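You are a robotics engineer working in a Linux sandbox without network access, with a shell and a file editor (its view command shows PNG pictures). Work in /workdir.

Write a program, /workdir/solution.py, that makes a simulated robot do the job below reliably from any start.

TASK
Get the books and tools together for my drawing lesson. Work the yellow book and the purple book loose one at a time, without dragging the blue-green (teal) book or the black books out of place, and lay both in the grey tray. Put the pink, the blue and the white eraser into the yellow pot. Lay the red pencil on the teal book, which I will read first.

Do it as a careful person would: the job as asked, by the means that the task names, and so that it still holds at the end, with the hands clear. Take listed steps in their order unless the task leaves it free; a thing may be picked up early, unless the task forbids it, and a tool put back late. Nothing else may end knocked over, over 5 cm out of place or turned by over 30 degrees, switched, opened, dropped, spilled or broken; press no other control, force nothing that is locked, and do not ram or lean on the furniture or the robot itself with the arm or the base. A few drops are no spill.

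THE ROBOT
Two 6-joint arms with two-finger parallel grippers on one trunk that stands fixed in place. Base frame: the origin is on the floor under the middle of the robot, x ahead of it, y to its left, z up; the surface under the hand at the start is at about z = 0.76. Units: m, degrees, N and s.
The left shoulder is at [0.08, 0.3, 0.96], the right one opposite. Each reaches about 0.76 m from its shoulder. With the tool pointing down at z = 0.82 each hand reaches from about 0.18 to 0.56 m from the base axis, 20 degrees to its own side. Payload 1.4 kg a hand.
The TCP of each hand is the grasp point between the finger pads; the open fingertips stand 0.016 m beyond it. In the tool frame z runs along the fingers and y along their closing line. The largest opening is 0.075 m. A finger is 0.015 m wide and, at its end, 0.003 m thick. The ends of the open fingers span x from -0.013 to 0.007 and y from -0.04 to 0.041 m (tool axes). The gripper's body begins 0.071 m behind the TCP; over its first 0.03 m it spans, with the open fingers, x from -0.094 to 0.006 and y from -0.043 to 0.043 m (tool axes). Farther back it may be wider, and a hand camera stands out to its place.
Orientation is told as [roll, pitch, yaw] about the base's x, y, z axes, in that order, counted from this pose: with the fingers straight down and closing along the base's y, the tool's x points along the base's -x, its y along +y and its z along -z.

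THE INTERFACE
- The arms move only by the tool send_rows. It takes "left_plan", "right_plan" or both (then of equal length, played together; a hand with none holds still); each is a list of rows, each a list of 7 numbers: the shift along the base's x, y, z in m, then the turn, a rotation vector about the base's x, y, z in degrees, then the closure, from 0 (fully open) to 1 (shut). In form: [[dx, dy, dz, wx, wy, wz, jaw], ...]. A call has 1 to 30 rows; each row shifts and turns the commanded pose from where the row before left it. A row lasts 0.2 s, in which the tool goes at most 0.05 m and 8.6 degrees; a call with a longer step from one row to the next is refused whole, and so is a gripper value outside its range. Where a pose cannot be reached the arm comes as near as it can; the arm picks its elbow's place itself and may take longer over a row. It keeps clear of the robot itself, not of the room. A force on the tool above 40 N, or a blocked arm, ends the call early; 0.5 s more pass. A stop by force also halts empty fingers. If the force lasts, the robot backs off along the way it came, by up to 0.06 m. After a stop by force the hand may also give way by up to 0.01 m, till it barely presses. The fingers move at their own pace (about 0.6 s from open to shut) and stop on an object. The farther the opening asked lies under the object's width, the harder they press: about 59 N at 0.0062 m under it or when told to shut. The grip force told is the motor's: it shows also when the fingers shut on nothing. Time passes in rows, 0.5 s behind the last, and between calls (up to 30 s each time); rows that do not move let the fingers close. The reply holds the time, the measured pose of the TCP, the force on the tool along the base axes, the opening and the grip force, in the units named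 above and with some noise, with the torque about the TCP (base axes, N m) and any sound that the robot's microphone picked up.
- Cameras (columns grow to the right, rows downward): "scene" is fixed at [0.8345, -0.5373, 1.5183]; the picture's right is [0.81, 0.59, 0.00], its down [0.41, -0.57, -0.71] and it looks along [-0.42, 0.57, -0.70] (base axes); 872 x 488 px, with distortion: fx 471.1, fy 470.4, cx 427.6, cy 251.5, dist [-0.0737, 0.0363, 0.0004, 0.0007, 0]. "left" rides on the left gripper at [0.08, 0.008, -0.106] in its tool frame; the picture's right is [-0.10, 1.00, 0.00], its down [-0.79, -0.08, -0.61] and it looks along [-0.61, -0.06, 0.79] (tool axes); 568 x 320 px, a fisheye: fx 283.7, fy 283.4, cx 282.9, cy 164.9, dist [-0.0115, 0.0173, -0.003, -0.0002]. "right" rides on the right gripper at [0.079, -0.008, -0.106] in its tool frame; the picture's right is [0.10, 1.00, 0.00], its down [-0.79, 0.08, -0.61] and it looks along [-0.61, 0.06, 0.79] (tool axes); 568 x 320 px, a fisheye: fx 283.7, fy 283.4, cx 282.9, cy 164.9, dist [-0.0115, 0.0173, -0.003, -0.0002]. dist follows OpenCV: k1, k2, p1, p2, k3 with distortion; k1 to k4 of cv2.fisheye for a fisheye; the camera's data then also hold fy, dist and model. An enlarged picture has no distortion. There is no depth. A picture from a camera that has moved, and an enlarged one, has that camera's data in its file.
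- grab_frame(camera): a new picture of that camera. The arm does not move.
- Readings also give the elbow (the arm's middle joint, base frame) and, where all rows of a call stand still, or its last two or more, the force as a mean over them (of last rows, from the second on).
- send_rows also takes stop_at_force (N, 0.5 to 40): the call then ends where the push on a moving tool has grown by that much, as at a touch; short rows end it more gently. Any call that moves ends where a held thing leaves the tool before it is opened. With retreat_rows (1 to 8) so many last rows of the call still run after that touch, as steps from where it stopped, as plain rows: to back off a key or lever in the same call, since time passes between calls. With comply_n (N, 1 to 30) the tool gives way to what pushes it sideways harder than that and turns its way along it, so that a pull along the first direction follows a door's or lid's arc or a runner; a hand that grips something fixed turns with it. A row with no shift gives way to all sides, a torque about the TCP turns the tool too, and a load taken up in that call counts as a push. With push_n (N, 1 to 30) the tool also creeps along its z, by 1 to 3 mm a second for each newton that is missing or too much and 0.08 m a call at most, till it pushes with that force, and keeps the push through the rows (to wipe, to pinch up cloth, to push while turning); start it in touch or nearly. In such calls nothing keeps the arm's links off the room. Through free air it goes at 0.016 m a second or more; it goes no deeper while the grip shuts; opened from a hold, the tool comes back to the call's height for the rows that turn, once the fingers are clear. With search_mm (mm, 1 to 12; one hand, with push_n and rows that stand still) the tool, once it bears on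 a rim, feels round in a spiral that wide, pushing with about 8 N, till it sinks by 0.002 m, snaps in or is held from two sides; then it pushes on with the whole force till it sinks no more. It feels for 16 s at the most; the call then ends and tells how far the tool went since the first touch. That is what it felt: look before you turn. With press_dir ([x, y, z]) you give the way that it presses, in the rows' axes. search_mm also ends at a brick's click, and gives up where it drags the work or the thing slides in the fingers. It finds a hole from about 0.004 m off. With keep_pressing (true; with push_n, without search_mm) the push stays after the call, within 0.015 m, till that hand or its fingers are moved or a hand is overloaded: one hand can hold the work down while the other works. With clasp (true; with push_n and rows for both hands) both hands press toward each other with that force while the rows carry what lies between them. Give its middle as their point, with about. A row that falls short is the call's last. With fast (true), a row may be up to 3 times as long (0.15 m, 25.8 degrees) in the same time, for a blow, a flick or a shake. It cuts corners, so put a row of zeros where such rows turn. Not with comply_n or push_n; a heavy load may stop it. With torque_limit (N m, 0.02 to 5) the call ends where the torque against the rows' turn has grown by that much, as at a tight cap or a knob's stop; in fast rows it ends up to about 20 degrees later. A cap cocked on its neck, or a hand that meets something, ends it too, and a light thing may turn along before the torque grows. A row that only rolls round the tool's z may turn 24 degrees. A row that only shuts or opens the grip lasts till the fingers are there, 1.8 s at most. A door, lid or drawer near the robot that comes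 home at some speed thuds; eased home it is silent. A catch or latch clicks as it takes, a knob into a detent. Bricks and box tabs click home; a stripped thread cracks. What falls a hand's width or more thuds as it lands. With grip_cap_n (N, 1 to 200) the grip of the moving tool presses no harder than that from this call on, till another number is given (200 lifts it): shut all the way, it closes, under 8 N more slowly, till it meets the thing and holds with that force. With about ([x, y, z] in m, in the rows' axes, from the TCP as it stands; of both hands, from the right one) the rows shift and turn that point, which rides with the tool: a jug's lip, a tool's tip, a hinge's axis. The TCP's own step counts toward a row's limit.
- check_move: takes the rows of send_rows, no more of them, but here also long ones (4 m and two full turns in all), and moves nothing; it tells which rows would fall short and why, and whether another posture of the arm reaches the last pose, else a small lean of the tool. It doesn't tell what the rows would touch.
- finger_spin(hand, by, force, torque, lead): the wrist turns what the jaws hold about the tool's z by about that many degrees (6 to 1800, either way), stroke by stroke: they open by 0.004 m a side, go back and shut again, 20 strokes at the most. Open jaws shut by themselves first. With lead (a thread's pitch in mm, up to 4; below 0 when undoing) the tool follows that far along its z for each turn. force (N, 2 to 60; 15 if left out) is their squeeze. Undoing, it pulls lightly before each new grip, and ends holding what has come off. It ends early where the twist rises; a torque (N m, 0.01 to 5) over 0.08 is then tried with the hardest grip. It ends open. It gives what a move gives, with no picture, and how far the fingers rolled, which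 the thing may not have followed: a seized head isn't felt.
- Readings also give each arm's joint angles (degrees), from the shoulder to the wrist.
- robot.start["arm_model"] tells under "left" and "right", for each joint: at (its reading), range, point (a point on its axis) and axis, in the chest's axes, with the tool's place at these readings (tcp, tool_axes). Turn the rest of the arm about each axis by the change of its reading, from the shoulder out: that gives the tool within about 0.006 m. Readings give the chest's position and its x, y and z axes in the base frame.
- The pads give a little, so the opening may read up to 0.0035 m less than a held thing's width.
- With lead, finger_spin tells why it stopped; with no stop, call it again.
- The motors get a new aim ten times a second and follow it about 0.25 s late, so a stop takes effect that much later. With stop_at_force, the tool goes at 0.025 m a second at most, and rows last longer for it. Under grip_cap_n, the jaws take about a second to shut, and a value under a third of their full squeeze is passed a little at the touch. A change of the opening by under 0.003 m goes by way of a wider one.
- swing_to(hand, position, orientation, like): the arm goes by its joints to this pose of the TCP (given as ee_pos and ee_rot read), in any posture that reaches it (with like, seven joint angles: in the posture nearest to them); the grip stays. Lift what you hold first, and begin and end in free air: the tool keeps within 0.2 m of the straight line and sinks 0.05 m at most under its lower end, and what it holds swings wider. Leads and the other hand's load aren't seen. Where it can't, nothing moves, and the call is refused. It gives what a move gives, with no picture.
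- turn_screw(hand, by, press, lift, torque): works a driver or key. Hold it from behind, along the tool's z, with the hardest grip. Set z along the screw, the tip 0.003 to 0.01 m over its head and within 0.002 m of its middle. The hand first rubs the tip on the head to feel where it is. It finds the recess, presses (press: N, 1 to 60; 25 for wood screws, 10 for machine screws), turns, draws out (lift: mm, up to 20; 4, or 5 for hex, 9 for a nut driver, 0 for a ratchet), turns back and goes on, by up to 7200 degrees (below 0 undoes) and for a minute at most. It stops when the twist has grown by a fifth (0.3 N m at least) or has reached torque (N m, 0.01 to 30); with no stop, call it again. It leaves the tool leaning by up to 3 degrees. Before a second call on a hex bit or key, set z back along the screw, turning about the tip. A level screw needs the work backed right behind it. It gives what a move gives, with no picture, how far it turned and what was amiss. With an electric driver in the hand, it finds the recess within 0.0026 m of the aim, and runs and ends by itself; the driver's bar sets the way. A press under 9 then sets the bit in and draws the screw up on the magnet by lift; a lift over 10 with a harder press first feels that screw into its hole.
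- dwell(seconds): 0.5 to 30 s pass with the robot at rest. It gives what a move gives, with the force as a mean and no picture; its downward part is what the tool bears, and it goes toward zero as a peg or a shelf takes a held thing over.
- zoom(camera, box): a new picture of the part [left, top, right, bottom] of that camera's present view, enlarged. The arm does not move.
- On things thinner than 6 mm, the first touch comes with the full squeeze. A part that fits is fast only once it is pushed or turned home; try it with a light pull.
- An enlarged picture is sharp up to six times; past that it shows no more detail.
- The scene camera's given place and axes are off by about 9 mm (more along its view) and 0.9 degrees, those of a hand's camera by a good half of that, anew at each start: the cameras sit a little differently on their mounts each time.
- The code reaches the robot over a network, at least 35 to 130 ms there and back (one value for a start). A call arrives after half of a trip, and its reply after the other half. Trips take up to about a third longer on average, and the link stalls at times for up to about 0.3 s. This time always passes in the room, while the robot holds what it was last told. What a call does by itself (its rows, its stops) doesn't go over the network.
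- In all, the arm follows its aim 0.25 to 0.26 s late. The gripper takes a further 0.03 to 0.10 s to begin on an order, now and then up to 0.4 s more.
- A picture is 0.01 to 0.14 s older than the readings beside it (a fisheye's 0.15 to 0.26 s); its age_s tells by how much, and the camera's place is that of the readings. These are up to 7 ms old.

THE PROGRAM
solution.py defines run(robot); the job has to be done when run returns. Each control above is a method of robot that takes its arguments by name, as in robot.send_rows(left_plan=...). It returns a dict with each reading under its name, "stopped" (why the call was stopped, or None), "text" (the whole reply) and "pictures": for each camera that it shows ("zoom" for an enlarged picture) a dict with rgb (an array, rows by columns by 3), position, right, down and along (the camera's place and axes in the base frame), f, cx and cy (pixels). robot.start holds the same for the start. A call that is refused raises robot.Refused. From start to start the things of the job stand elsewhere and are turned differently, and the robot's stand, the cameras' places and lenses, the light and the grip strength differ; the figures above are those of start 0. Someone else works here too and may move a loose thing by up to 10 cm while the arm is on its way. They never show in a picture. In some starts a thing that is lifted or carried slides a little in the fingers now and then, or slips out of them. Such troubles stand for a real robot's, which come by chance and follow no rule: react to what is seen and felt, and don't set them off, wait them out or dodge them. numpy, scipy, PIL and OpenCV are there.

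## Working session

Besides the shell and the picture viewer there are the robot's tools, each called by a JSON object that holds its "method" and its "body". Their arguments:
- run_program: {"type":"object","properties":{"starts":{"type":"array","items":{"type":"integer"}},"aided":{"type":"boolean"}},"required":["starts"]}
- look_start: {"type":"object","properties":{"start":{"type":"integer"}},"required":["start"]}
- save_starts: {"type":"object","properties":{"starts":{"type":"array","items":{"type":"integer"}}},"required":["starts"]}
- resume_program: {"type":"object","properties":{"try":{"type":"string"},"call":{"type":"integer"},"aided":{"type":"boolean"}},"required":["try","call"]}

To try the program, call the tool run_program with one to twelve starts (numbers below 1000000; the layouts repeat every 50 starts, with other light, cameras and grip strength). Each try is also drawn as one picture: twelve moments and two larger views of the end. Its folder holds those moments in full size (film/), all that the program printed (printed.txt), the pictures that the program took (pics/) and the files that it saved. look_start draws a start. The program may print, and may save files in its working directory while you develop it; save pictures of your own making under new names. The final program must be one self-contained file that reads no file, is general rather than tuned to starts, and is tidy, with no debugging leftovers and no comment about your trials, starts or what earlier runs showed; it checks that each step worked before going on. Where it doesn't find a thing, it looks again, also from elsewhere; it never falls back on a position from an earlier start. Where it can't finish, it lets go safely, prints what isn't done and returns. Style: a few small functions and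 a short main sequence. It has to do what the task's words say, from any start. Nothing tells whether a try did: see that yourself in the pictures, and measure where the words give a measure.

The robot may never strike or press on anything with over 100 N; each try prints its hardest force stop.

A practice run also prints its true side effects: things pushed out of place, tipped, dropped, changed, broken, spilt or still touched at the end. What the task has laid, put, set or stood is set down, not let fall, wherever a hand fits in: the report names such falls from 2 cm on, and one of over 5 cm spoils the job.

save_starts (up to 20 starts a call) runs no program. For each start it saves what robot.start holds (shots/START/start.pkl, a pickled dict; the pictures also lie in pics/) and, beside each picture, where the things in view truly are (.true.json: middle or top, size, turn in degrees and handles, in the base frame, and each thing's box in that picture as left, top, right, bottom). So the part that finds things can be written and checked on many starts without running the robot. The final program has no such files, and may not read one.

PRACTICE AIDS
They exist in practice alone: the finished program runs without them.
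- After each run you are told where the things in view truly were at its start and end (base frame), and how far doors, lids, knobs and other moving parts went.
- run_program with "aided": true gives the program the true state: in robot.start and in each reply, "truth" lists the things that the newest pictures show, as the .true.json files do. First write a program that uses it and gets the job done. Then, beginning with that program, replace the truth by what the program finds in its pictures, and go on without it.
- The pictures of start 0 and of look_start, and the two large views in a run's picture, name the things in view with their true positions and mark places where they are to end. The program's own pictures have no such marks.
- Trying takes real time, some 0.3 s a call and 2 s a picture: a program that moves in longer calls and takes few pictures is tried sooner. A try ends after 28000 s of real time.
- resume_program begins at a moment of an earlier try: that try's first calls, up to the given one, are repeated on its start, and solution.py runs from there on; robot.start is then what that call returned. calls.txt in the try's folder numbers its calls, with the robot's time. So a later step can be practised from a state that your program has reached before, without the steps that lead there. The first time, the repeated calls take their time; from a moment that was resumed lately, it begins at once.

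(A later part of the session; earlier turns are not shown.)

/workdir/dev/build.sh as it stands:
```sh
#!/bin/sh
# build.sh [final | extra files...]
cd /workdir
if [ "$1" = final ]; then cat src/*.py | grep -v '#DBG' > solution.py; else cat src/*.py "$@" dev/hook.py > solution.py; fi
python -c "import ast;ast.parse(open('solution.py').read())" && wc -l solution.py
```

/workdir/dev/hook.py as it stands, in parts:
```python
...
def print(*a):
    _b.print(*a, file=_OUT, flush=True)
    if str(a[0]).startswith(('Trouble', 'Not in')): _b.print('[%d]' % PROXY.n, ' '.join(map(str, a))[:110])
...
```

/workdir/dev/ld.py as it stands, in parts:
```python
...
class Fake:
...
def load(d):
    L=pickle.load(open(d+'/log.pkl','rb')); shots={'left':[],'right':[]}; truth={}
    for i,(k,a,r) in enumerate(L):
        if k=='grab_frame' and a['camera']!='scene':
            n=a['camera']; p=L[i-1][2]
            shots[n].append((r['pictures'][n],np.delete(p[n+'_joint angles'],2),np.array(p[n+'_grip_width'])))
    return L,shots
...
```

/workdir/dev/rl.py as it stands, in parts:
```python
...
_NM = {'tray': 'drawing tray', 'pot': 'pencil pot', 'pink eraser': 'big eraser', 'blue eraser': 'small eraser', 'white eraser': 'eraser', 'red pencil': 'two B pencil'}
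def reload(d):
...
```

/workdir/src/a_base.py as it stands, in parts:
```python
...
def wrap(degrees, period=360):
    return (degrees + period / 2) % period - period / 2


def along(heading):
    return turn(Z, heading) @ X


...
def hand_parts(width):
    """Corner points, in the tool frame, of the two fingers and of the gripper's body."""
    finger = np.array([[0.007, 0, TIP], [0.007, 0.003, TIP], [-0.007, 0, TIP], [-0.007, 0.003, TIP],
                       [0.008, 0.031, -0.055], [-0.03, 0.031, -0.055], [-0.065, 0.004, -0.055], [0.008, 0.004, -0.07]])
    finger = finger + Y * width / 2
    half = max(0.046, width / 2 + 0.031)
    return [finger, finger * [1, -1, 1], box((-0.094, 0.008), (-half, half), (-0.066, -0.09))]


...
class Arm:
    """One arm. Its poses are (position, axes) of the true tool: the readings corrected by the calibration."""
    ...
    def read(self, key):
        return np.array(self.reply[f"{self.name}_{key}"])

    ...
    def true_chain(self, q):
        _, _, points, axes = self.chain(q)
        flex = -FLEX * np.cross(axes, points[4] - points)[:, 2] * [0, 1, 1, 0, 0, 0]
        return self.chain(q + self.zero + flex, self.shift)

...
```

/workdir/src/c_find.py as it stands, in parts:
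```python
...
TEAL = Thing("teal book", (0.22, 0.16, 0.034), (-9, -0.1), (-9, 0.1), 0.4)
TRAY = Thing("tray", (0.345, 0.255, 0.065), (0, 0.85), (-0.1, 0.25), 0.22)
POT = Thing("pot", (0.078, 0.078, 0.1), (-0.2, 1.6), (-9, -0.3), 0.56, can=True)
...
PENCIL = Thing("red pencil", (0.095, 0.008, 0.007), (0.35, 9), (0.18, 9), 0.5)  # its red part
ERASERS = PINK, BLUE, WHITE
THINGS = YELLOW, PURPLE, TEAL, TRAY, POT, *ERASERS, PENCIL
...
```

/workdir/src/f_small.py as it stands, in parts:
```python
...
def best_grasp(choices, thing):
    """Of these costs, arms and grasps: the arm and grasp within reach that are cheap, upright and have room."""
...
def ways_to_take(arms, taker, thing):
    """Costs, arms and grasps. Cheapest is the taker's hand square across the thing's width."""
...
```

{"method": "run_program", "body": {"starts": [190,57,71,84,117,188,122,139], "aided": true}}

```text
start 190: the program ran to its end; ended at 561 s after 313 calls; force stops 0; side effects: none; picture: runs/044_start190/film.png
truly, at the start (base frame, m): book middle [0.246, 0.56, 0.913], turned 50.0 degrees; drawing tray middle [0.509, 0.368, 0.792], turned 45.0 degrees; book middle [0.26, 0.574, 0.879], turned 50.0 degrees; big eraser middle [0.231, 0.375, 0.766], turned 101.0 degrees; pencil pot middle [0.381, 0.091, 0.81], turned 55.0 degrees; eraser middle [0.547, 0.029, 0.766], turned -77.0 degrees; small eraser middle [0.483, 0.047, 0.765], turned 115.0 degrees; two B pencil middle [0.288, 0.221, 0.764], turned -30.0 degrees; book middle [0.269, 0.594, 0.845], turned 50.0 degrees; book middle [0.286, 0.605, 0.811], turned 50.0 degrees; book middle [0.283, 0.608, 0.777], turned 50.0 degrees; instrument drawer middle [0.245, 0.457, 0.659], slid to 0.0 (shut 0.0,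 open 0.32)
truly, at the end (base frame, m): book middle [0.544, 0.387, 0.781], turned -146.0 degrees; drawing tray middle [0.513, 0.371, 0.792], turned 44.0 degrees; book middle [0.539, 0.384, 0.815], turned -135.0 degrees; pencil pot middle [0.382, 0.091, 0.81], turned 54.0 degrees; two B pencil middle [0.259, 0.588, 0.866], turned 133.0 degrees; book middle [0.269, 0.594, 0.845], turned 50.0 degrees; book middle [0.286, 0.605, 0.811], turned 52.0 degrees; book middle [0.283, 0.608, 0.777], turned 52.0 degrees; instrument drawer middle [0.245, 0.457, 0.659], slid to 0.0 (shut 0.0, open 0.32); long ruler middle [0.515, 0.741, 0.761], turned 133.0 degrees
truly, parts that move: instrument drawer slides from 0 (shut) to 320 (open) mm: 0 at the start, 0 to 0 on the way, 0 at the end; eraser drawer slides from 0 (shut) to 320 (open) mm: 0 at the start, 0 to 0 on the way, 0 at the end; shavings drawer slides from 0 (shut) to 50 (open) mm: 0 at the start, 0 to 0 on the way, 0 at the end; sharpener crank turns from 0 (shut) to 360 (open) degrees: 0 at the start, 0 to 0 on the way, 0 at the end
[313] Not in its place: nothing

start 57: the program ran to its end; ended at 684 s after 356 calls; force stops 0; side effects: none; picture: runs/044_start57/film.png
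truly, at the start (base frame, m): book middle [0.52, 0.172, 0.913], turned 5.0 degrees; drawing tray middle [0.613, -0.14, 0.792], turned -87.0 degrees; book middle [0.54, 0.172, 0.879], turned 5.0 degrees; big eraser middle [0.312, 0.049, 0.766], turned -171.0 degrees; pencil pot middle [0.352, -0.149, 0.81], turned 175.0 degrees; eraser middle [0.336, -0.431, 0.766], turned 85.0 degrees; small eraser middle [0.411, -0.328, 0.765], turned 19.0 degrees; two B pencil middle [0.252, -0.019, 0.764], turned -92.0 degrees; book middle [0.56, 0.18, 0.845], turned 5.0 degrees; hard pencil middle [0.6, -0.4, 0.764], turned -8.0 degrees; soft pencil middle [0.595, -0.435, 0.764], turned 3.0 degrees; book middle [0.58, 0.176, 0.811], turned 5.0 degrees; book middle [0.58, 0.18, 0.777], turned 5.0 degrees; shavings drawer middle [0.666, -0.565, 0.781], slid to 0.0 (shut 0.0, open 0.05); colour pencil middle [0.79, -0.335, 0.764], turned 1.0 degrees; colour pencil middle [0.8, -0.3, 0.764], turned -2.0 degrees
truly, at the end (base frame, m): book middle [0.657, -0.133, 0.781], turned -117.0 degrees; drawing tray middle [0.613, -0.14, 0.792], turned -87.0 degrees; book middle [0.634, -0.134, 0.815], turned -63.0 degrees; pencil pot middle [0.351, -0.149, 0.81], turned 176.0 degrees; eraser middle [0.362, -0.149, 0.795], turned -161.0 degrees; two B pencil middle [0.543, 0.179, 0.866], turned 90.0 degrees; book middle [0.56, 0.18, 0.845], turned 4.0 degrees
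truly, parts that move: shavings drawer slides from 0 (shut) to 50 (open) mm: 0 at the start, 0 to 0 on the way, 0 at the end; sharpener crank turns from 0 (shut) to 360 (open) degrees: 0 at the start, 0 to 0 on the way, 0 at the end; instrument drawer slides from 0 (shut) to 320 (open) mm: 0 at the start, 0 to 0 on the way, 0 at the end; eraser drawer slides from 0 (shut) to 320 (open) mm: 0 at the start, 0 to 0 on the way, 0 at the end; lamp switch turns from -10 (shut) to 10 (open) degrees: 10 at the start, 10 to 10 on the way, 10 at the end; lamp head turns from -25 (shut) to 20 (open) degrees: 0 at the start, 0 to 0 on the way, 0 at the end; pencil drawer slides from 0 (shut) to 320 (open) mm: 0 at the start, 0 to 0 on the way, 0 at the end
[356] Not in its place: nothing

start 71: the program ran to its end; ended at 703 s after 368 calls; force stops 0; side effects: none; picture: runs/044_start71/film.png
truly, at the start (base frame, m): book middle [0.57, 0.272, 0.913], turned 5.0 degrees; drawing tray middle [0.67, -0.009, 0.792], turned -92.0 degrees; book middle [0.59, 0.272, 0.879], turned 5.0 degrees; big eraser middle [0.394, 0.105, 0.766], turned -47.0 degrees; pencil pot middle [0.399, -0.146, 0.81], turned -148.0 degrees; eraser middle [0.469, -0.316, 0.766], turned 141.0 degrees; small eraser middle [0.362, -0.319, 0.765], turned -167.0 degrees; two B pencil middle [0.326, -0.008, 0.764], turned -54.0 degrees; book middle [0.61, 0.28, 0.845], turned 5.0 degrees; book middle [0.63, 0.276, 0.811], turned 5.0 degrees; book middle [0.63, 0.28, 0.777], turned 5.0 degrees; soft pencil middle [0.645, -0.335, 0.764], turned 3.0 degrees; hard pencil middle [0.65, -0.3, 0.764], turned -8.0 degrees; shavings drawer middle [0.716, -0.465, 0.781], slid to 0.0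 (shut 0.0, open 0.05)
truly, at the end (base frame, m): book middle [0.689, -0.01, 0.781], turned 19.0 degrees; drawing tray middle [0.67, -0.009, 0.792], turned -92.0 degrees; book middle [0.667, -0.011, 0.815], turned 14.0 degrees; pencil pot middle [0.399, -0.146, 0.81], turned -148.0 degrees; two B pencil middle [0.595, 0.278, 0.866], turned -120.0 degrees; book middle [0.61, 0.28, 0.845], turned 4.0 degrees
truly, parts that move: shavings drawer slides from 0 (shut) to 50 (open) mm: 0 at the start, 0 to 0 on the way, 0 at the end; instrument drawer slides from 0 (shut) to 320 (open) mm: 0 at the start, 0 to 0 on the way, 0 at the end; eraser drawer slides from 0 (shut) to 320 (open) mm: 0 at the start, 0 to 0 on the way, 0 at the end; sharpener crank turns from 0 (shut) to 360 (open) degrees: 0 at the start, 0 to 0 on the way, 0 at the end; lamp head turns from -25 (shut) to 20 (open) degrees: 0 at the start, 0 to 0 on the way, 0 at the end
[368] Not in its place: nothing

start 84: the program ran to its end; ended at 751 s after 386 calls; force stops 0; side effects: none; picture: runs/044_start84/film.png
truly, at the start (base frame, m): book middle [0.52, 0.272, 0.913], turned 5.0 degrees; drawing tray middle [0.631, -0.011, 0.792], turned -86.0 degrees; book middle [0.54, 0.272, 0.879], turned 5.0 degrees; big eraser middle [0.314, -0.009, 0.766], turned 172.0 degrees; pencil pot middle [0.317, -0.101, 0.81], turned -35.0 degrees; eraser middle [0.488, -0.264, 0.766], turned 96.0 degrees; small eraser middle [0.4, -0.329, 0.765], turned -64.0 degrees; two B pencil middle [0.279, 0.081, 0.764], turned -143.0 degrees; book middle [0.56, 0.28, 0.845], turned 5.0 degrees; soft pencil middle [0.595, -0.335, 0.764], turned 3.0 degrees; hard pencil middle [0.6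, -0.3, 0.764], turned -8.0 degrees; book middle [0.58, 0.276, 0.811], turned 5.0 degrees; book middle [0.58, 0.28, 0.777], turned 5.0 degrees; shavings drawer middle [0.666, -0.465, 0.781], slid to 0.0 (shut 0.0, open 0.05); sharpener crank middle [0.67, -0.534, 0.819], turned to 0.0 degrees (shut 0.0, open 360.0); colour pencil middle [0.79, -0.235, 0.764], turned 1.0 degrees
truly, at the end (base frame, m): book middle [0.676, -0.007, 0.781], turned -164.0 degrees; drawing tray middle [0.631, -0.011, 0.792], turned -86.0 degrees; book middle [0.652, -0.009, 0.815], turned 2.0 degrees; pencil pot middle [0.318, -0.1, 0.81], turned -35.0 degrees; two B pencil middle [0.546, 0.282, 0.866], turned 120.0 degrees; book middle [0.56, 0.28, 0.845], turned 4.0 degrees
truly, parts that move: shavings drawer slides from 0 (shut) to 50 (open) mm: 0 at the start, 0 to 0 on the way, 0 at the end; sharpener crank turns from 0 (shut) to 360 (open) degrees: 0 at the start, 0 to 0 on the way, 0 at the end; instrument drawer slides from 0 (shut) to 320 (open) mm: 0 at the start, 0 to 0 on the way, 0 at the end; eraser drawer slides from 0 (shut) to 320 (open) mm: 0 at the start, 0 to 0 on the way, 0 at the end; lamp head turns from -25 (shut) to 20 (open) degrees: 0 at the start, 0 to 0 on the way, 0 at the end; pencil drawer slides from 0 (shut) to 320 (open) mm: 0 at the start, 0 to 0 on the way, 0 at the end
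[276] Trouble: the blue eraser is not in the fingers
[386] Not in its place: nothing

start 117: the program ran to its end; ended at 639 s after 325 calls; force stops 0; side effects: none; picture: runs/044_start117/film.png
truly, at the start (base frame, m): book middle [0.57, 0.272, 0.913], turned 5.0 degrees; drawing tray middle [0.62, -0.05, 0.792], turned 0.0 degrees; book middle [0.59, 0.272, 0.879], turned 5.0 degrees; big eraser middle [0.446, 0.124, 0.766], turned -174.0 degrees; pencil pot middle [0.397, -0.099, 0.81], turned -65.0 degrees; eraser middle [0.305, -0.15, 0.766], turned -179.0 degrees; small eraser middle [0.426, -0.288, 0.765], turned -64.0 degrees; two B pencil middle [0.365, 0.081, 0.764], turned 69.0 degrees; book middle [0.61, 0.28, 0.845], turned 5.0 degrees; book middle [0.63, 0.276, 0.811], turned 5.0 degrees; book middle [0.63, 0.28, 0.777], turned 5.0 degrees; soft pencil middle [0.645, -0.335, 0.764], turned 3.0 degrees; hard pencil middle [0.65, -0.3, 0.764], turned -8.0 degrees; shavings drawer middle [0.716, -0.465, 0.781], slid to 0.0 (shut 0.0, open 0.05)
truly, at the end (base frame, m): book middle [0.647, -0.043, 0.781], turned -37.0 degrees; drawing tray middle [0.62, -0.05, 0.792], turned 0.0 degrees; book middle [0.631, -0.043, 0.815], turned -61.0 degrees; big eraser middle [0.404, -0.096, 0.771], turned 129.0 degrees; pencil pot middle [0.406, -0.095, 0.81], turned -66.0 degrees; two B pencil middle [0.596, 0.279, 0.866], turned 121.0 degrees; book middle [0.61, 0.28, 0.845], turned 4.0 degrees
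truly, parts that move: shavings drawer slides from 0 (shut) to 50 (open) mm: 0 at the start, 0 to 0 on the way, 0 at the end; instrument drawer slides from 0 (shut) to 320 (open) mm: 0 at the start, 0 to 0 on the way, 0 at the end; eraser drawer slides from 0 (shut) to 320 (open) mm: 0 at the start, 0 to 0 on the way, 0 at the end; sharpener crank turns from 0 (shut) to 360 (open) degrees: 0 at the start, 0 to 0 on the way, 0 at the end; lamp head turns from -25 (shut) to 20 (open) degrees: 0 at the start, 0 to 0 on the way, 0 at the end
[325] Not in its place: nothing

start 188: the program ran to its end; ended at 642 s after 335 calls; force stops 0; side effects: none; picture: runs/044_start188/film.png
truly, at the start (base frame, m): book middle [0.57, 0.272, 0.913], turned 5.0 degrees; drawing tray middle [0.62, -0.05, 0.792], turned 0.0 degrees; book middle [0.59, 0.272, 0.879], turned 5.0 degrees; big eraser middle [0.469, 0.182, 0.766], turned -36.0 degrees; pencil pot middle [0.413, -0.089, 0.81], turned 162.0 degrees; eraser middle [0.335, -0.298, 0.766], turned 91.0 degrees; small eraser middle [0.372, -0.317, 0.765], turned -73.0 degrees; two B pencil middle [0.41, 0.058, 0.764], turned -26.0 degrees; book middle [0.61, 0.28, 0.845], turned 5.0 degrees; book middle [0.63, 0.276, 0.811], turned 5.0 degrees; book middle [0.63, 0.28, 0.777], turned 5.0 degrees; soft pencil middle [0.645, -0.335, 0.764], turned 3.0 degrees; hard pencil middle [0.65, -0.3, 0.764], turned -8.0 degrees; shavings drawer middle [0.716, -0.465, 0.781], slid to 0.0 (shut 0.0, open 0.05)
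truly, at the end (base frame, m): book middle [0.651, -0.044, 0.781], turned -28.0 degrees; drawing tray middle [0.62, -0.05, 0.792], turned 0.0 degrees; book middle [0.635, -0.046, 0.815], turned -8.0 degrees; pencil pot middle [0.409, -0.09, 0.81], turned 165.0 degrees; two B pencil middle [0.595, 0.277, 0.866], turned 89.0 degrees; book middle [0.61, 0.28, 0.845], turned 4.0 degrees
truly, parts that move: shavings drawer slides from 0 (shut) to 50 (open) mm: 0 at the start, 0 to 0 on the way, 0 at the end; instrument drawer slides from 0 (shut) to 320 (open) mm: 0 at the start, 0 to 0 on the way, 0 at the end; eraser drawer slides from 0 (shut) to 320 (open) mm: 0 at the start, 0 to 0 on the way, 0 at the end; sharpener crank turns from 0 (shut) to 360 (open) degrees: 0 at the start, 0 to 0 on the way, 0 at the end; lamp head turns from -25 (shut) to 20 (open) degrees: 0 at the start, 0 to 0 on the way, 0 at the end
[335] Not in its place: nothing

start 122: the program ran to its end; ended at 756 s after 376 calls; force stops 0; side effects: none; picture: runs/044_start122/film.png
truly, at the start (base frame, m): book middle [0.57, 0.222, 0.913], turned 5.0 degrees; drawing tray middle [0.677, -0.044, 0.792], turned 92.0 degrees; book middle [0.59, 0.222, 0.879], turned 5.0 degrees; big eraser middle [0.421, 0.084, 0.766], turned 167.0 degrees; pencil pot middle [0.357, -0.173, 0.81], turned -139.0 degrees; eraser middle [0.428, -0.356, 0.766], turned -160.0 degrees; small eraser middle [0.372, -0.354, 0.765], turned -130.0 degrees; two B pencil middle [0.419, 0.014, 0.764], turned -6.0 degrees; book middle [0.61, 0.23, 0.845], turned 5.0 degrees; book middle [0.63, 0.226, 0.811], turned 5.0 degrees; book middle [0.63, 0.23, 0.777], turned 5.0 degrees; hard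 pencil middle [0.65, -0.35, 0.764], turned -8.0 degrees; soft pencil middle [0.645, -0.385, 0.764], turned 3.0 degrees; shavings drawer middle [0.716, -0.515, 0.781], slid to 0.0 (shut 0.0, open 0.05); sharpener crank middle [0.72, -0.584, 0.819], turned to 0.0 degrees (shut 0.0, open 360.0)
truly, at the end (base frame, m): book middle [0.725, -0.037, 0.781], turned 2.0 degrees; drawing tray middle [0.677, -0.044, 0.792], turned 92.0 degrees; book middle [0.695, -0.041, 0.815], turned 8.0 degrees; pencil pot middle [0.357, -0.173, 0.81], turned -139.0 degrees; two B pencil middle [0.598, 0.228, 0.866], turned 89.0 degrees; book middle [0.61, 0.23, 0.845], turned 4.0 degrees
truly, parts that move: shavings drawer slides from 0 (shut) to 50 (open) mm: 0 at the start, 0 to 0 on the way, 0 at the end; sharpener crank turns from 0 (shut) to 360 (open) degrees: 0 at the start, 0 to 0 on the way, 0 at the end; instrument drawer slides from 0 (shut) to 320 (open) mm: 0 at the start, 0 to 0 on the way, 0 at the end; eraser drawer slides from 0 (shut) to 320 (open) mm: 0 at the start, 0 to 0 on the way, 0 at the end; lamp switch turns from -10 (shut) to 10 (open) degrees: 10 at the start, 10 to 10 on the way, 10 at the end; pencil drawer slides from 0 (shut) to 320 (open) mm: 0 at the start, 0 to 0 on the way, 0 at the end
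[376] Not in its place: nothing

start 139: the program ran to its end; ended at 773 s after 412 calls; force stops 0; side effects: none; picture: runs/044_start139/film.png
truly, at the start (base frame, m): book middle [0.57, 0.172, 0.913], turned 5.0 degrees; drawing tray middle [0.674, -0.129, 0.792], turned 84.0 degrees; book middle [0.59, 0.172, 0.879], turned 5.0 degrees; big eraser middle [0.434, 0.007, 0.766], turned -109.0 degrees; pencil pot middle [0.385, -0.199, 0.81], turned 52.0 degrees; eraser middle [0.378, -0.305, 0.766], turned -16.0 degrees; small eraser middle [0.354, -0.411, 0.765], turned -106.0 degrees; two B pencil middle [0.33, -0.032, 0.764], turned 66.0 degrees; book middle [0.61, 0.18, 0.845], turned 5.0 degrees; book middle [0.63, 0.176, 0.811], turned 5.0 degrees; book middle [0.63, 0.18, 0.777], turned 5.0 degrees; hard pencil middle [0.65, -0.4, 0.764], turned -8.0 degrees; soft pencil middle [0.645, -0.435, 0.764], turned 3.0 degrees; shavings drawer middle [0.716, -0.565, 0.781], slid to 0.0 (shut 0.0, open 0.05)
truly, at the end (base frame, m): book middle [0.712, -0.134, 0.781], turned -162.0 degrees; drawing tray middle [0.674, -0.129, 0.792], turned 84.0 degrees; book middle [0.708, -0.13, 0.815], turned -155.0 degrees; pencil pot middle [0.385, -0.199, 0.81], turned 52.0 degrees; two B pencil middle [0.592, 0.174, 0.866], turned -120.0 degrees; book middle [0.61, 0.18, 0.845], turned 4.0 degrees
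truly, parts that move: shavings drawer slides from 0 (shut) to 50 (open) mm: 0 at the start, 0 to 0 on the way, 0 at the end; instrument drawer slides from 0 (shut) to 320 (open) mm: 0 at the start, 0 to 0 on the way, 0 at the end; eraser drawer slides from 0 (shut) to 320 (open) mm: 0 at the start, 0 to 0 on the way, 0 at the end; lamp head turns from -25 (shut) to 20 (open) degrees: 0 at the start, 0 to 0 on the way, 0 at the end; lamp switch turns from -10 (shut) to 10 (open) degrees: 10 at the start, 10 to 10 on the way, 10 at the end; pencil drawer slides from 0 (shut) to 320 (open) mm: 0 at the start, 0 to 0 on the way, 0 at the end; sharpener crank turns from 0 (shut) to 360 (open) degrees: 0 at the start, 0 to 0 on the way, 0 at the end
[309] Trouble: the white eraser is not in the fingers
[337] Trouble: stopped in row 7 (right hand): the held thing left the tool; the commanded pose is now the measured o
[412] Not in its place: nothing
```

```bash
cd /workdir; for s in 117 188; do grep -n "| pot" -B9 runs/044_start$s/out.txt | cut -c1-170; echo; done; grep -h "Trouble" -B5 runs/044_start{84,139}/out.txt | cut -c1-150
```

```text
53-   [250] deep [-0. -1. 31.] rows 4 w 0.0174 f [1.3, 0.7, 1.3] | blue eraser [0.398, -0.1, 0.83] [0.817, 0.842]
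54-   wall 0.5
55-   [255] out rows 10 w 0.0000 f [-0.7, -0.1, -2.6] | blue eraser [0.424, -0.087, 0.781] [0.765, 0.797]
56-   [262] seen pot 0.86 [ 0.397 -0.1    0.86 ] 0 err [-0. -1.  0.]
57-   [265] seen white eraser 0.90 [ 0.303 -0.147  0.772] 0.0 err [-2.  3.  0.]
58-  ! 266 check_move ["right hand would fall short: row 10 (row 10: the arm would meet the robot's body; short by 0.031 m and 0.0 degrees; no clear posture reaches the l
59-  ! 267 check_move ["right hand would fall short: row 9, 10 (row 9: the arm would meet the robot's body; short by 0.008 m and 0.0 degrees; no clear posture reaches the
60-   grasp right [ 0.303 -0.147  0.76 ] [ 0.   20.    0.    0.02] room 0.010
61-   [271] seen white eraser 0.92 [ 0.307 -0.145  0.772] 0.0 err [2. 5. 0.]
62:   [274] touch 4 4.6 rows 6 w 0.0378 f [-2.7, -1.3, 6.1] | pink eraser [0.404, -0.096, 0.771] [0.765, 0.778] | pot [0.406, -0.095, 0.81] [0.76, 0.86] | white eraser [0

34-   grasp left [0.465 0.183 0.76 ] [323.876  40.      0.      0.023] room 0.026
35-   [192] seen pink eraser 0.73 [0.467 0.183 0.773] 143.9 err [-2.  1.  0.]
36-   [195] touch 4 -1.8 rows 6 w 0.0414 f [-4.3, 2.4, 4.7]
37-   [196] touch 8 -1.9 rows 3 w 0.0414 f [-6.4, 4.0, 7.0]
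38-   [197] down [ 3. -0.  2.] rows 3 w 0.0414 f [-4.9, 2.7, 3.3]
39-   [199] picked rows 7 w 0.0223 f [5.2, -0.9, -1.8] | pink eraser [0.453, 0.193, 0.816] [0.809, 0.822]
40-   [202] seen pot 0.72 [ 0.411 -0.093  0.86 ] 0 err [-2. -4.  0.]
41-   [214] deep [ 1. -2. 36.] rows 3 w 0.0223 f [-0.7, -0.1, -0.3] | pink eraser [0.41, -0.09, 0.82] [0.802, 0.837]
42-   wall 0.5
43:   [219] out rows 10 w 0.0000 f [0.9, -0.2, -1.3] | pink eraser [0.406, -0.086, 0.771] [0.765, 0.778] | pot [0.409, -0.089, 0.81] [0.76, 0.86]

   grasp right [ 0.397 -0.33   0.76 ] [114.592 -10.      0.      0.018] room 0.049
   [270] seen blue eraser 0.89 [ 0.4   -0.326  0.771] 114.6 err [-0.  3.  0.]
   [273] touch 4 0.7 rows 6 w 0.0363 f [-2.2, 1.5, 5.5] | blue eraser [0.452, -0.322, 0.765] [0.76, 0.771]
   [274] down [ 0. -2. -1.] rows 3 w 0.0363 f [-1.4, 2.3, 3.8]
   [276] picked rows 7 w 0.0000 f [-0.3, -1.3, -2.5]
Trouble: the blue eraser is not in the fingers
--
   [301] seen white eraser 0.91 [ 0.376 -0.305  0.772] 163.7 err [-2.  0.  0.]
   [305] touch 4 2.0 rows 6 w 0.0383 f [-0.3, 0.0, 4.5] | white eraser [0.461, -0.265, 0.766] [0.76, 0.772]
   [306] touch 8 1.9 rows 3 w 0.0382 f [-1.4, -0.3, 7.2]
   [307] down [ 1. -0. -2.] rows 3 w 0.0383 f [1.0, -1.5, 2.6]
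   [309] picked rows 7 w 0.0000 f [-0.5, 0.2, -2.9]
Trouble: the white eraser is not in the fingers
--
   [328] seen white eraser 0.84 [ 0.46  -0.263  0.772] 152.8 err [-1.  2.  0.]
   [331] touch 4 2.0 rows 6 w 0.0380 f [2.7, -1.5, 4.4]
   [332] touch 8 1.3 rows 3 w 0.0380 f [-1.3, -1.1, 5.3]
   [333] down [-1.  2. -2.] rows 3 w 0.0380 f [-3.0, -1.0, 3.4]
  ! 335 send_rows ['stopped in row 7 (right hand): the held thing left the tool; the commanded pose is now the measured one']
Trouble: stopped in row 7 (right hand): the held thing left the tool; the commanded pose is now the measured one
```

```bash
cd /workdir && python - <<'E'
import glob,re,numpy as np
from collections import Counter
C=Counter()
for d in sorted(glob.glob('runs/02[45]_start*/out.txt')+glob.glob('runs/04[014]_start*/out.txt')):
    L=open(d).read().split('\n')
    for i,l in enumerate(L):
        if l.startswith('   grasp'):
            room=float(l.split()[-1]);g=[float(x) for x in re.findall(r'\[(.*?)\]',l)[1].split()];j=i
            while j<len(L)-1 and not re.search('picked|left it|Trouble',L[j]):j+=1
            t='\n'.join(L[i:j+2]);bad='Trouble' in t;C[abs(g[2]),bad]+=1
            if room<.014 or '| pot' in t or '| tray' in t:print(d[5:-8],l.split()[1],g[1:],room,'POT'*('| pot' in t),'TRAY'*('| tray' in t),'trouble'*bad)
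print(C)
E
```

```text
024_start51 right [-20.0, -8.0, 0.018] 0.013   
024_start55 right [20.0, 0.0, 0.018] 0.012   
024_start59 right [0.0, -16.0, 0.023] 0.011   
024_start60 right [0.0, 0.0, 0.02] 0.013   
024_start63 right [-10.0, 0.0, 0.042] 0.012   
025_start67 right [20.0, 0.0, 0.02] 0.01 POT  
025_start68 right [20.0, 0.0, 0.02] 0.011   
025_start70 right [-10.0, 0.0, 0.018] 0.012   trouble
025_start70 right [30.0, 0.0, 0.02] 0.013   
025_start72 right [-10.0, 0.0, 0.018] 0.011   
025_start73 right [-10.0, 16.0, 0.023] 0.012   
025_start73 right [20.0, 0.0, 0.02] 0.012   
025_start77 right [-10.0, 16.0, 0.018] 0.011   
025_start81 right [0.0, 0.0, 0.018] 0.013   
040_start140 left [0.0, 8.0, 0.018] 0.011   trouble
040_start140 left [10.0, 0.0, 0.018] 0.01   
040_start52 right [0.0, 0.0, 0.02] 0.007   
040_start95 left [-20.0, 0.0, 0.023] 0.009   
041_start190 left [0.0, 8.0, 0.018] 0.013   
041_start240 left [10.0, -8.0, 0.018] 0.012   
044_start117 right [20.0, 0.0, 0.02] 0.01 POT  
044_start122 right [-10.0, 0.0, 0.018] 0.012   
044_start139 right [-10.0, 8.0, 0.02] 0.006   trouble
044_start188 right [-10.0, 0.0, 0.018] 0.004   
044_start190 left [0.0, 8.0, 0.018] 0.009   
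044_start57 right [10.0, 0.0, 0.018] 0.012   
Counter({(0.0, False): 152, (8.0, False): 27, (16.0, False): 14, (0.0, True): 11, (8.0, True): 5, (24.0, False): 3, (32.0, False): 1})
```

```bash
cd /workdir && cat > dev/t35.py <<'E'
exec(open('dev/rl.py').read())
d='runs/044_start117';A,V,TT,S=reload(d);L=[x for x in pickle.load(open(d+'/log.pkl','rb')) if x[0]!='note'];a=A['right']
for i in range(268,278):
    k,arg,r=L[i]
    if 'right_ee_pos' not in r:continue
    T={t['name']:t for t in r['truth']};P,R=a.true_chain(np.delete(r['right_joint angles'],2))[:2]
    pot=T.get('pencil pot');print(i,k,P.round(3),r['right_contact_force'],pot and (pot['centre'],pot['tilt']),T.get('eraser',{}).get('centre'))
    if pot:
        rim=np.array([.397,-.099,.86])+np.array([along(x) for x in range(150,271,20)])*.041;print('   ',((rim-P)@R*1000).round().astype(int).tolist())
E
python dev/t35.py
```

```text
269 send_rows [ 0.289 -0.144  0.84 ] [0.3, -0.4, 2.6] ([0.397, -0.099, 0.81], 0) [0.305, -0.15, 0.766]
    [[-75, 65, 6], [-71, 52, 4], [-71, 37, 4], [-75, 24, 6], [-84, 13, 9], [-95, 6, 13], [-109, 3, 18]]
270 dwell [ 0.289 -0.144  0.84 ] [-0.3, -0.1, 2.1] ([0.397, -0.099, 0.81], 0) [0.305, -0.15, 0.766]
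    [[-75, 65, 6], [-71, 52, 4], [-71, 37, 4], [-75, 24, 6], [-84, 13, 9], [-95, 6, 13], [-109, 3, 18]]
272 send_rows [ 0.3   -0.142  0.802] [-0.9, 0.8, 1.4] ([0.397, -0.099, 0.81], 0) [0.305, -0.15, 0.766]
    [[-78, 64, -32], [-74, 50, -34], [-74, 36, -34], [-78, 23, -33], [-87, 12, -30], [-98, 5, -25], [-111, 2, -21]]
273 send_rows [ 0.297 -0.144  0.799] [0.4, 2.2, 1.7] ([0.397, -0.099, 0.81], 0) [0.305, -0.15, 0.766]
    [[-81, 66, -35], [-77, 52, -37], [-77, 38, -37], [-81, 25, -35], [-90, 14, -32], [-102, 7, -28], [-115, 4, -23]]
274 send_rows [ 0.312 -0.137  0.782] [-2.7, -1.3, 6.1] ([0.406, -0.095, 0.81], 0) [0.306, -0.148, 0.766]
    [[-75, 61, -51], [-71, 47, -53], [-71, 33, -54], [-76, 20, -52], [-84, 9, -49], [-96, 2, -44], [-109, -1, -39]]
275 send_rows [ 0.302 -0.143  0.78 ] [0.6, 1.3, -0.9] ([0.406, -0.095, 0.81], 0) [0.306, -0.148, 0.766]
    [[-83, 65, -54], [-79, 52, -56], [-79, 37, -56], [-83, 24, -54], [-92, 13, -51], [-103, 6, -47], [-117, 3, -42]]
276 send_rows [ 0.298 -0.146  0.779] [-0.8, 1.1, -0.1] ([0.406, -0.095, 0.81], 0) [0.306, -0.148, 0.766]
    [[-87, 67, -55], [-82, 54, -57], [-82, 39, -57], [-87, 26, -56], [-96, 15, -52], [-107, 8, -48], [-120, 5, -44]]
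277 send_rows [ 0.289 -0.146  0.831] [1.1, -0.8, -2.5] ([0.406, -0.095, 0.81], 0) [0.296, -0.15, 0.818]
    [[-78, 67, -3], [-73, 54, -5], [-73, 40, -5], [-78, 26, -3], [-86, 15, 0], [-98, 8, 4], [-111, 5, 8]]
```

```bash
cd /workdir && cat > dev/t36.py <<'E'
# chosen grasps on all saved layouts (truth), for two hand models
exec(open('dev/rl.py').read())
import json,sys
Arm.clears_body=lambda *a:True
_hp=hand_parts
for s in map(int,sys.argv[1:]):
    St=pickle.load(open('shots/%d/start.pkl'%s,'rb'));arms=Arm(Fake(St),'left'),Arm(Fake(St),'right')
    T={t['name']:t for f in glob.glob('shots/%d/**/*.true.json'%s,recursive=True) for t in (lambda j:j if isinstance(j,list) else j['things'])(json.load(open(f)))}
    B=[t for f in glob.glob('shots/%d/**/*scene.true.json'%s,recursive=True) for t in (lambda j:j if isinstance(j,list) else j['things'])(json.load(open(f))) if t['name']=='book' and t['centre'][2]>.9]
    for t in THINGS:
        t.top=None
        if _NM.get(t.name) in T:u=T[_NM[t.name]];t.top=np.r_[u['centre'][:2],u['foot_top_z'][1]];t.yaw=u['yaw']+90*(t is TRAY)
    TEAL.top,TEAL.yaw=np.r_[B[0]['centre'][:2],.862]+[.04,.008,0],90
    for t in *ERASERS,PENCIL:
        if t.top is None or POT.top is None:continue
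        places=[TEAL.top] if t is PENCIL else [POT.top,t.top];taker=min(arms,key=lambda arm:np.linalg.norm(places-arm.points[0],axis=1).max());o=[]
        for z in 0,.011:
            hand_parts=lambda w:(lambda p:[p[0],p[1],p[2]+Z*z*(p[2][:,2:]>-.07)])(_hp(w))
            try:a,g=best_grasp(ways_to_take(arms,taker,t),t);o.append(('%s %3.0f %d %d %.3f'%(a.name[0]+'*'*(a is not taker),wrap(g.yaw-t.yaw),g.lean,g.tilt,g.width),'room %.3f'%g.room(t)))
            except Failed:o.append(('FAIL',''))
        if o[0][0]!=o[1][0] or g.room(t)<.008:print(s,t.name,o,flush=True)
        t.top=None
E
(timeout 560 python dev/t36.py $(seq 0 19) > /tmp/a.txt 2>&1 & timeout 560 python dev/t36.py $(seq 20 40) > /tmp/b.txt 2>&1; wait); cat /tmp/a.txt /tmp/b.txt
```

```text
1 red pencil [('l -180 0 0 0.008', 'room 0.017'), ('l -180 10 0 0.008', 'room 0.024')]
2 white eraser [('r -180 0 0 0.020', 'room 0.011'), ('r -180 10 8 0.020', 'room 0.015')]
3 blue eraser [('r -180 30 0 0.018', 'room 0.022'), ('r -180 40 0 0.018', 'room 0.020')]
3 white eraser [('r -180 30 0 0.020', 'room 0.022'), ('r  18 -10 0 0.020', 'room 0.024')]
5 blue eraser [('r   0 30 0 0.018', 'room 0.022'), ('r 162 -10 0 0.018', 'room 0.039')]
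10 white eraser [('r -180 0 0 0.020', 'room 0.015'), ('r -180 10 0 0.020', 'room 0.020')]
11 white eraser [('r  18 10 0 0.020', 'room 0.004'), ('r  18 10 0 0.020', 'room 0.004')]
12 red pencil [('l   0 0 0 0.008', 'room 0.015'), ('l   0 10 0 0.008', 'room 0.017')]
17 white eraser [('r -180 30 0 0.020', 'room 0.022'), ('r -180 40 0 0.020', 'room 0.025')]
19 red pencil [('l   0 30 0 0.008', 'room 0.017'), ('l   0 40 0 0.008', 'room 0.020')]
22 red pencil [('l   0 0 0 0.008', 'room 0.017'), ('l   0 10 0 0.008', 'room 0.020')]
27 pink eraser [('r -180 0 0 0.023', 'room 0.016'), ('r -180 0 -8 0.023', 'room 0.012')]
27 white eraser [('r -180 30 0 0.020', 'room 0.022'), ('r  18 -10 0 0.020', 'room 0.024')]
28 blue eraser [('r -180 0 0 0.018', 'room 0.014'), ('r -180 10 0 0.018', 'room 0.014')]
28 white eraser [('r   0 -10 16 0.020', 'room -0.000'), ('r   0 -10 16 0.020', 'room -0.000')]
31 pink eraser [('l   0 0 0 0.023', 'room 0.015'), ('l   0 10 0 0.023', 'room 0.017')]
32 white eraser [('r -180 0 -8 0.020', 'room 0.005'), ('r -180 0 -8 0.020', 'room 0.005')]
36 blue eraser [('r -180 30 0 0.018', 'room 0.020'), ('r -180 40 0 0.018', 'room 0.020')]
37 pink eraser [('r   0 0 -16 0.023', 'room 0.006'), ('r   0 0 -16 0.023', 'room 0.006')]
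38 blue eraser [('r   0 -10 0 0.018', 'room 0.004'), ('r   0 -10 0 0.018', 'room 0.004')]
38 red pencil [('l   0 0 0 0.008', 'room 0.017'), ('l   0 10 0 0.008', 'room 0.020')]
```

```bash
cd /workdir && sed -i 's/(-half, half), (-0.066, -0.09))/(-half, half), (-0.055, -0.09))/' src/a_base.py && dev/build.sh final && awk 'length>120' solution.py | wc -l && cp solution.py /tmp/solution_045.py && rm -rf /tmp/src_045 && cp -r src /tmp/src_045 && grep -n "snap\|note(\|seen(\|print\|truth\|open(" solution.py
```

```text
977 solution.py
0
954:            print("Trouble:", trouble)
977:    print("Not in its place:", ", ".join(undone) or "nothing")
```

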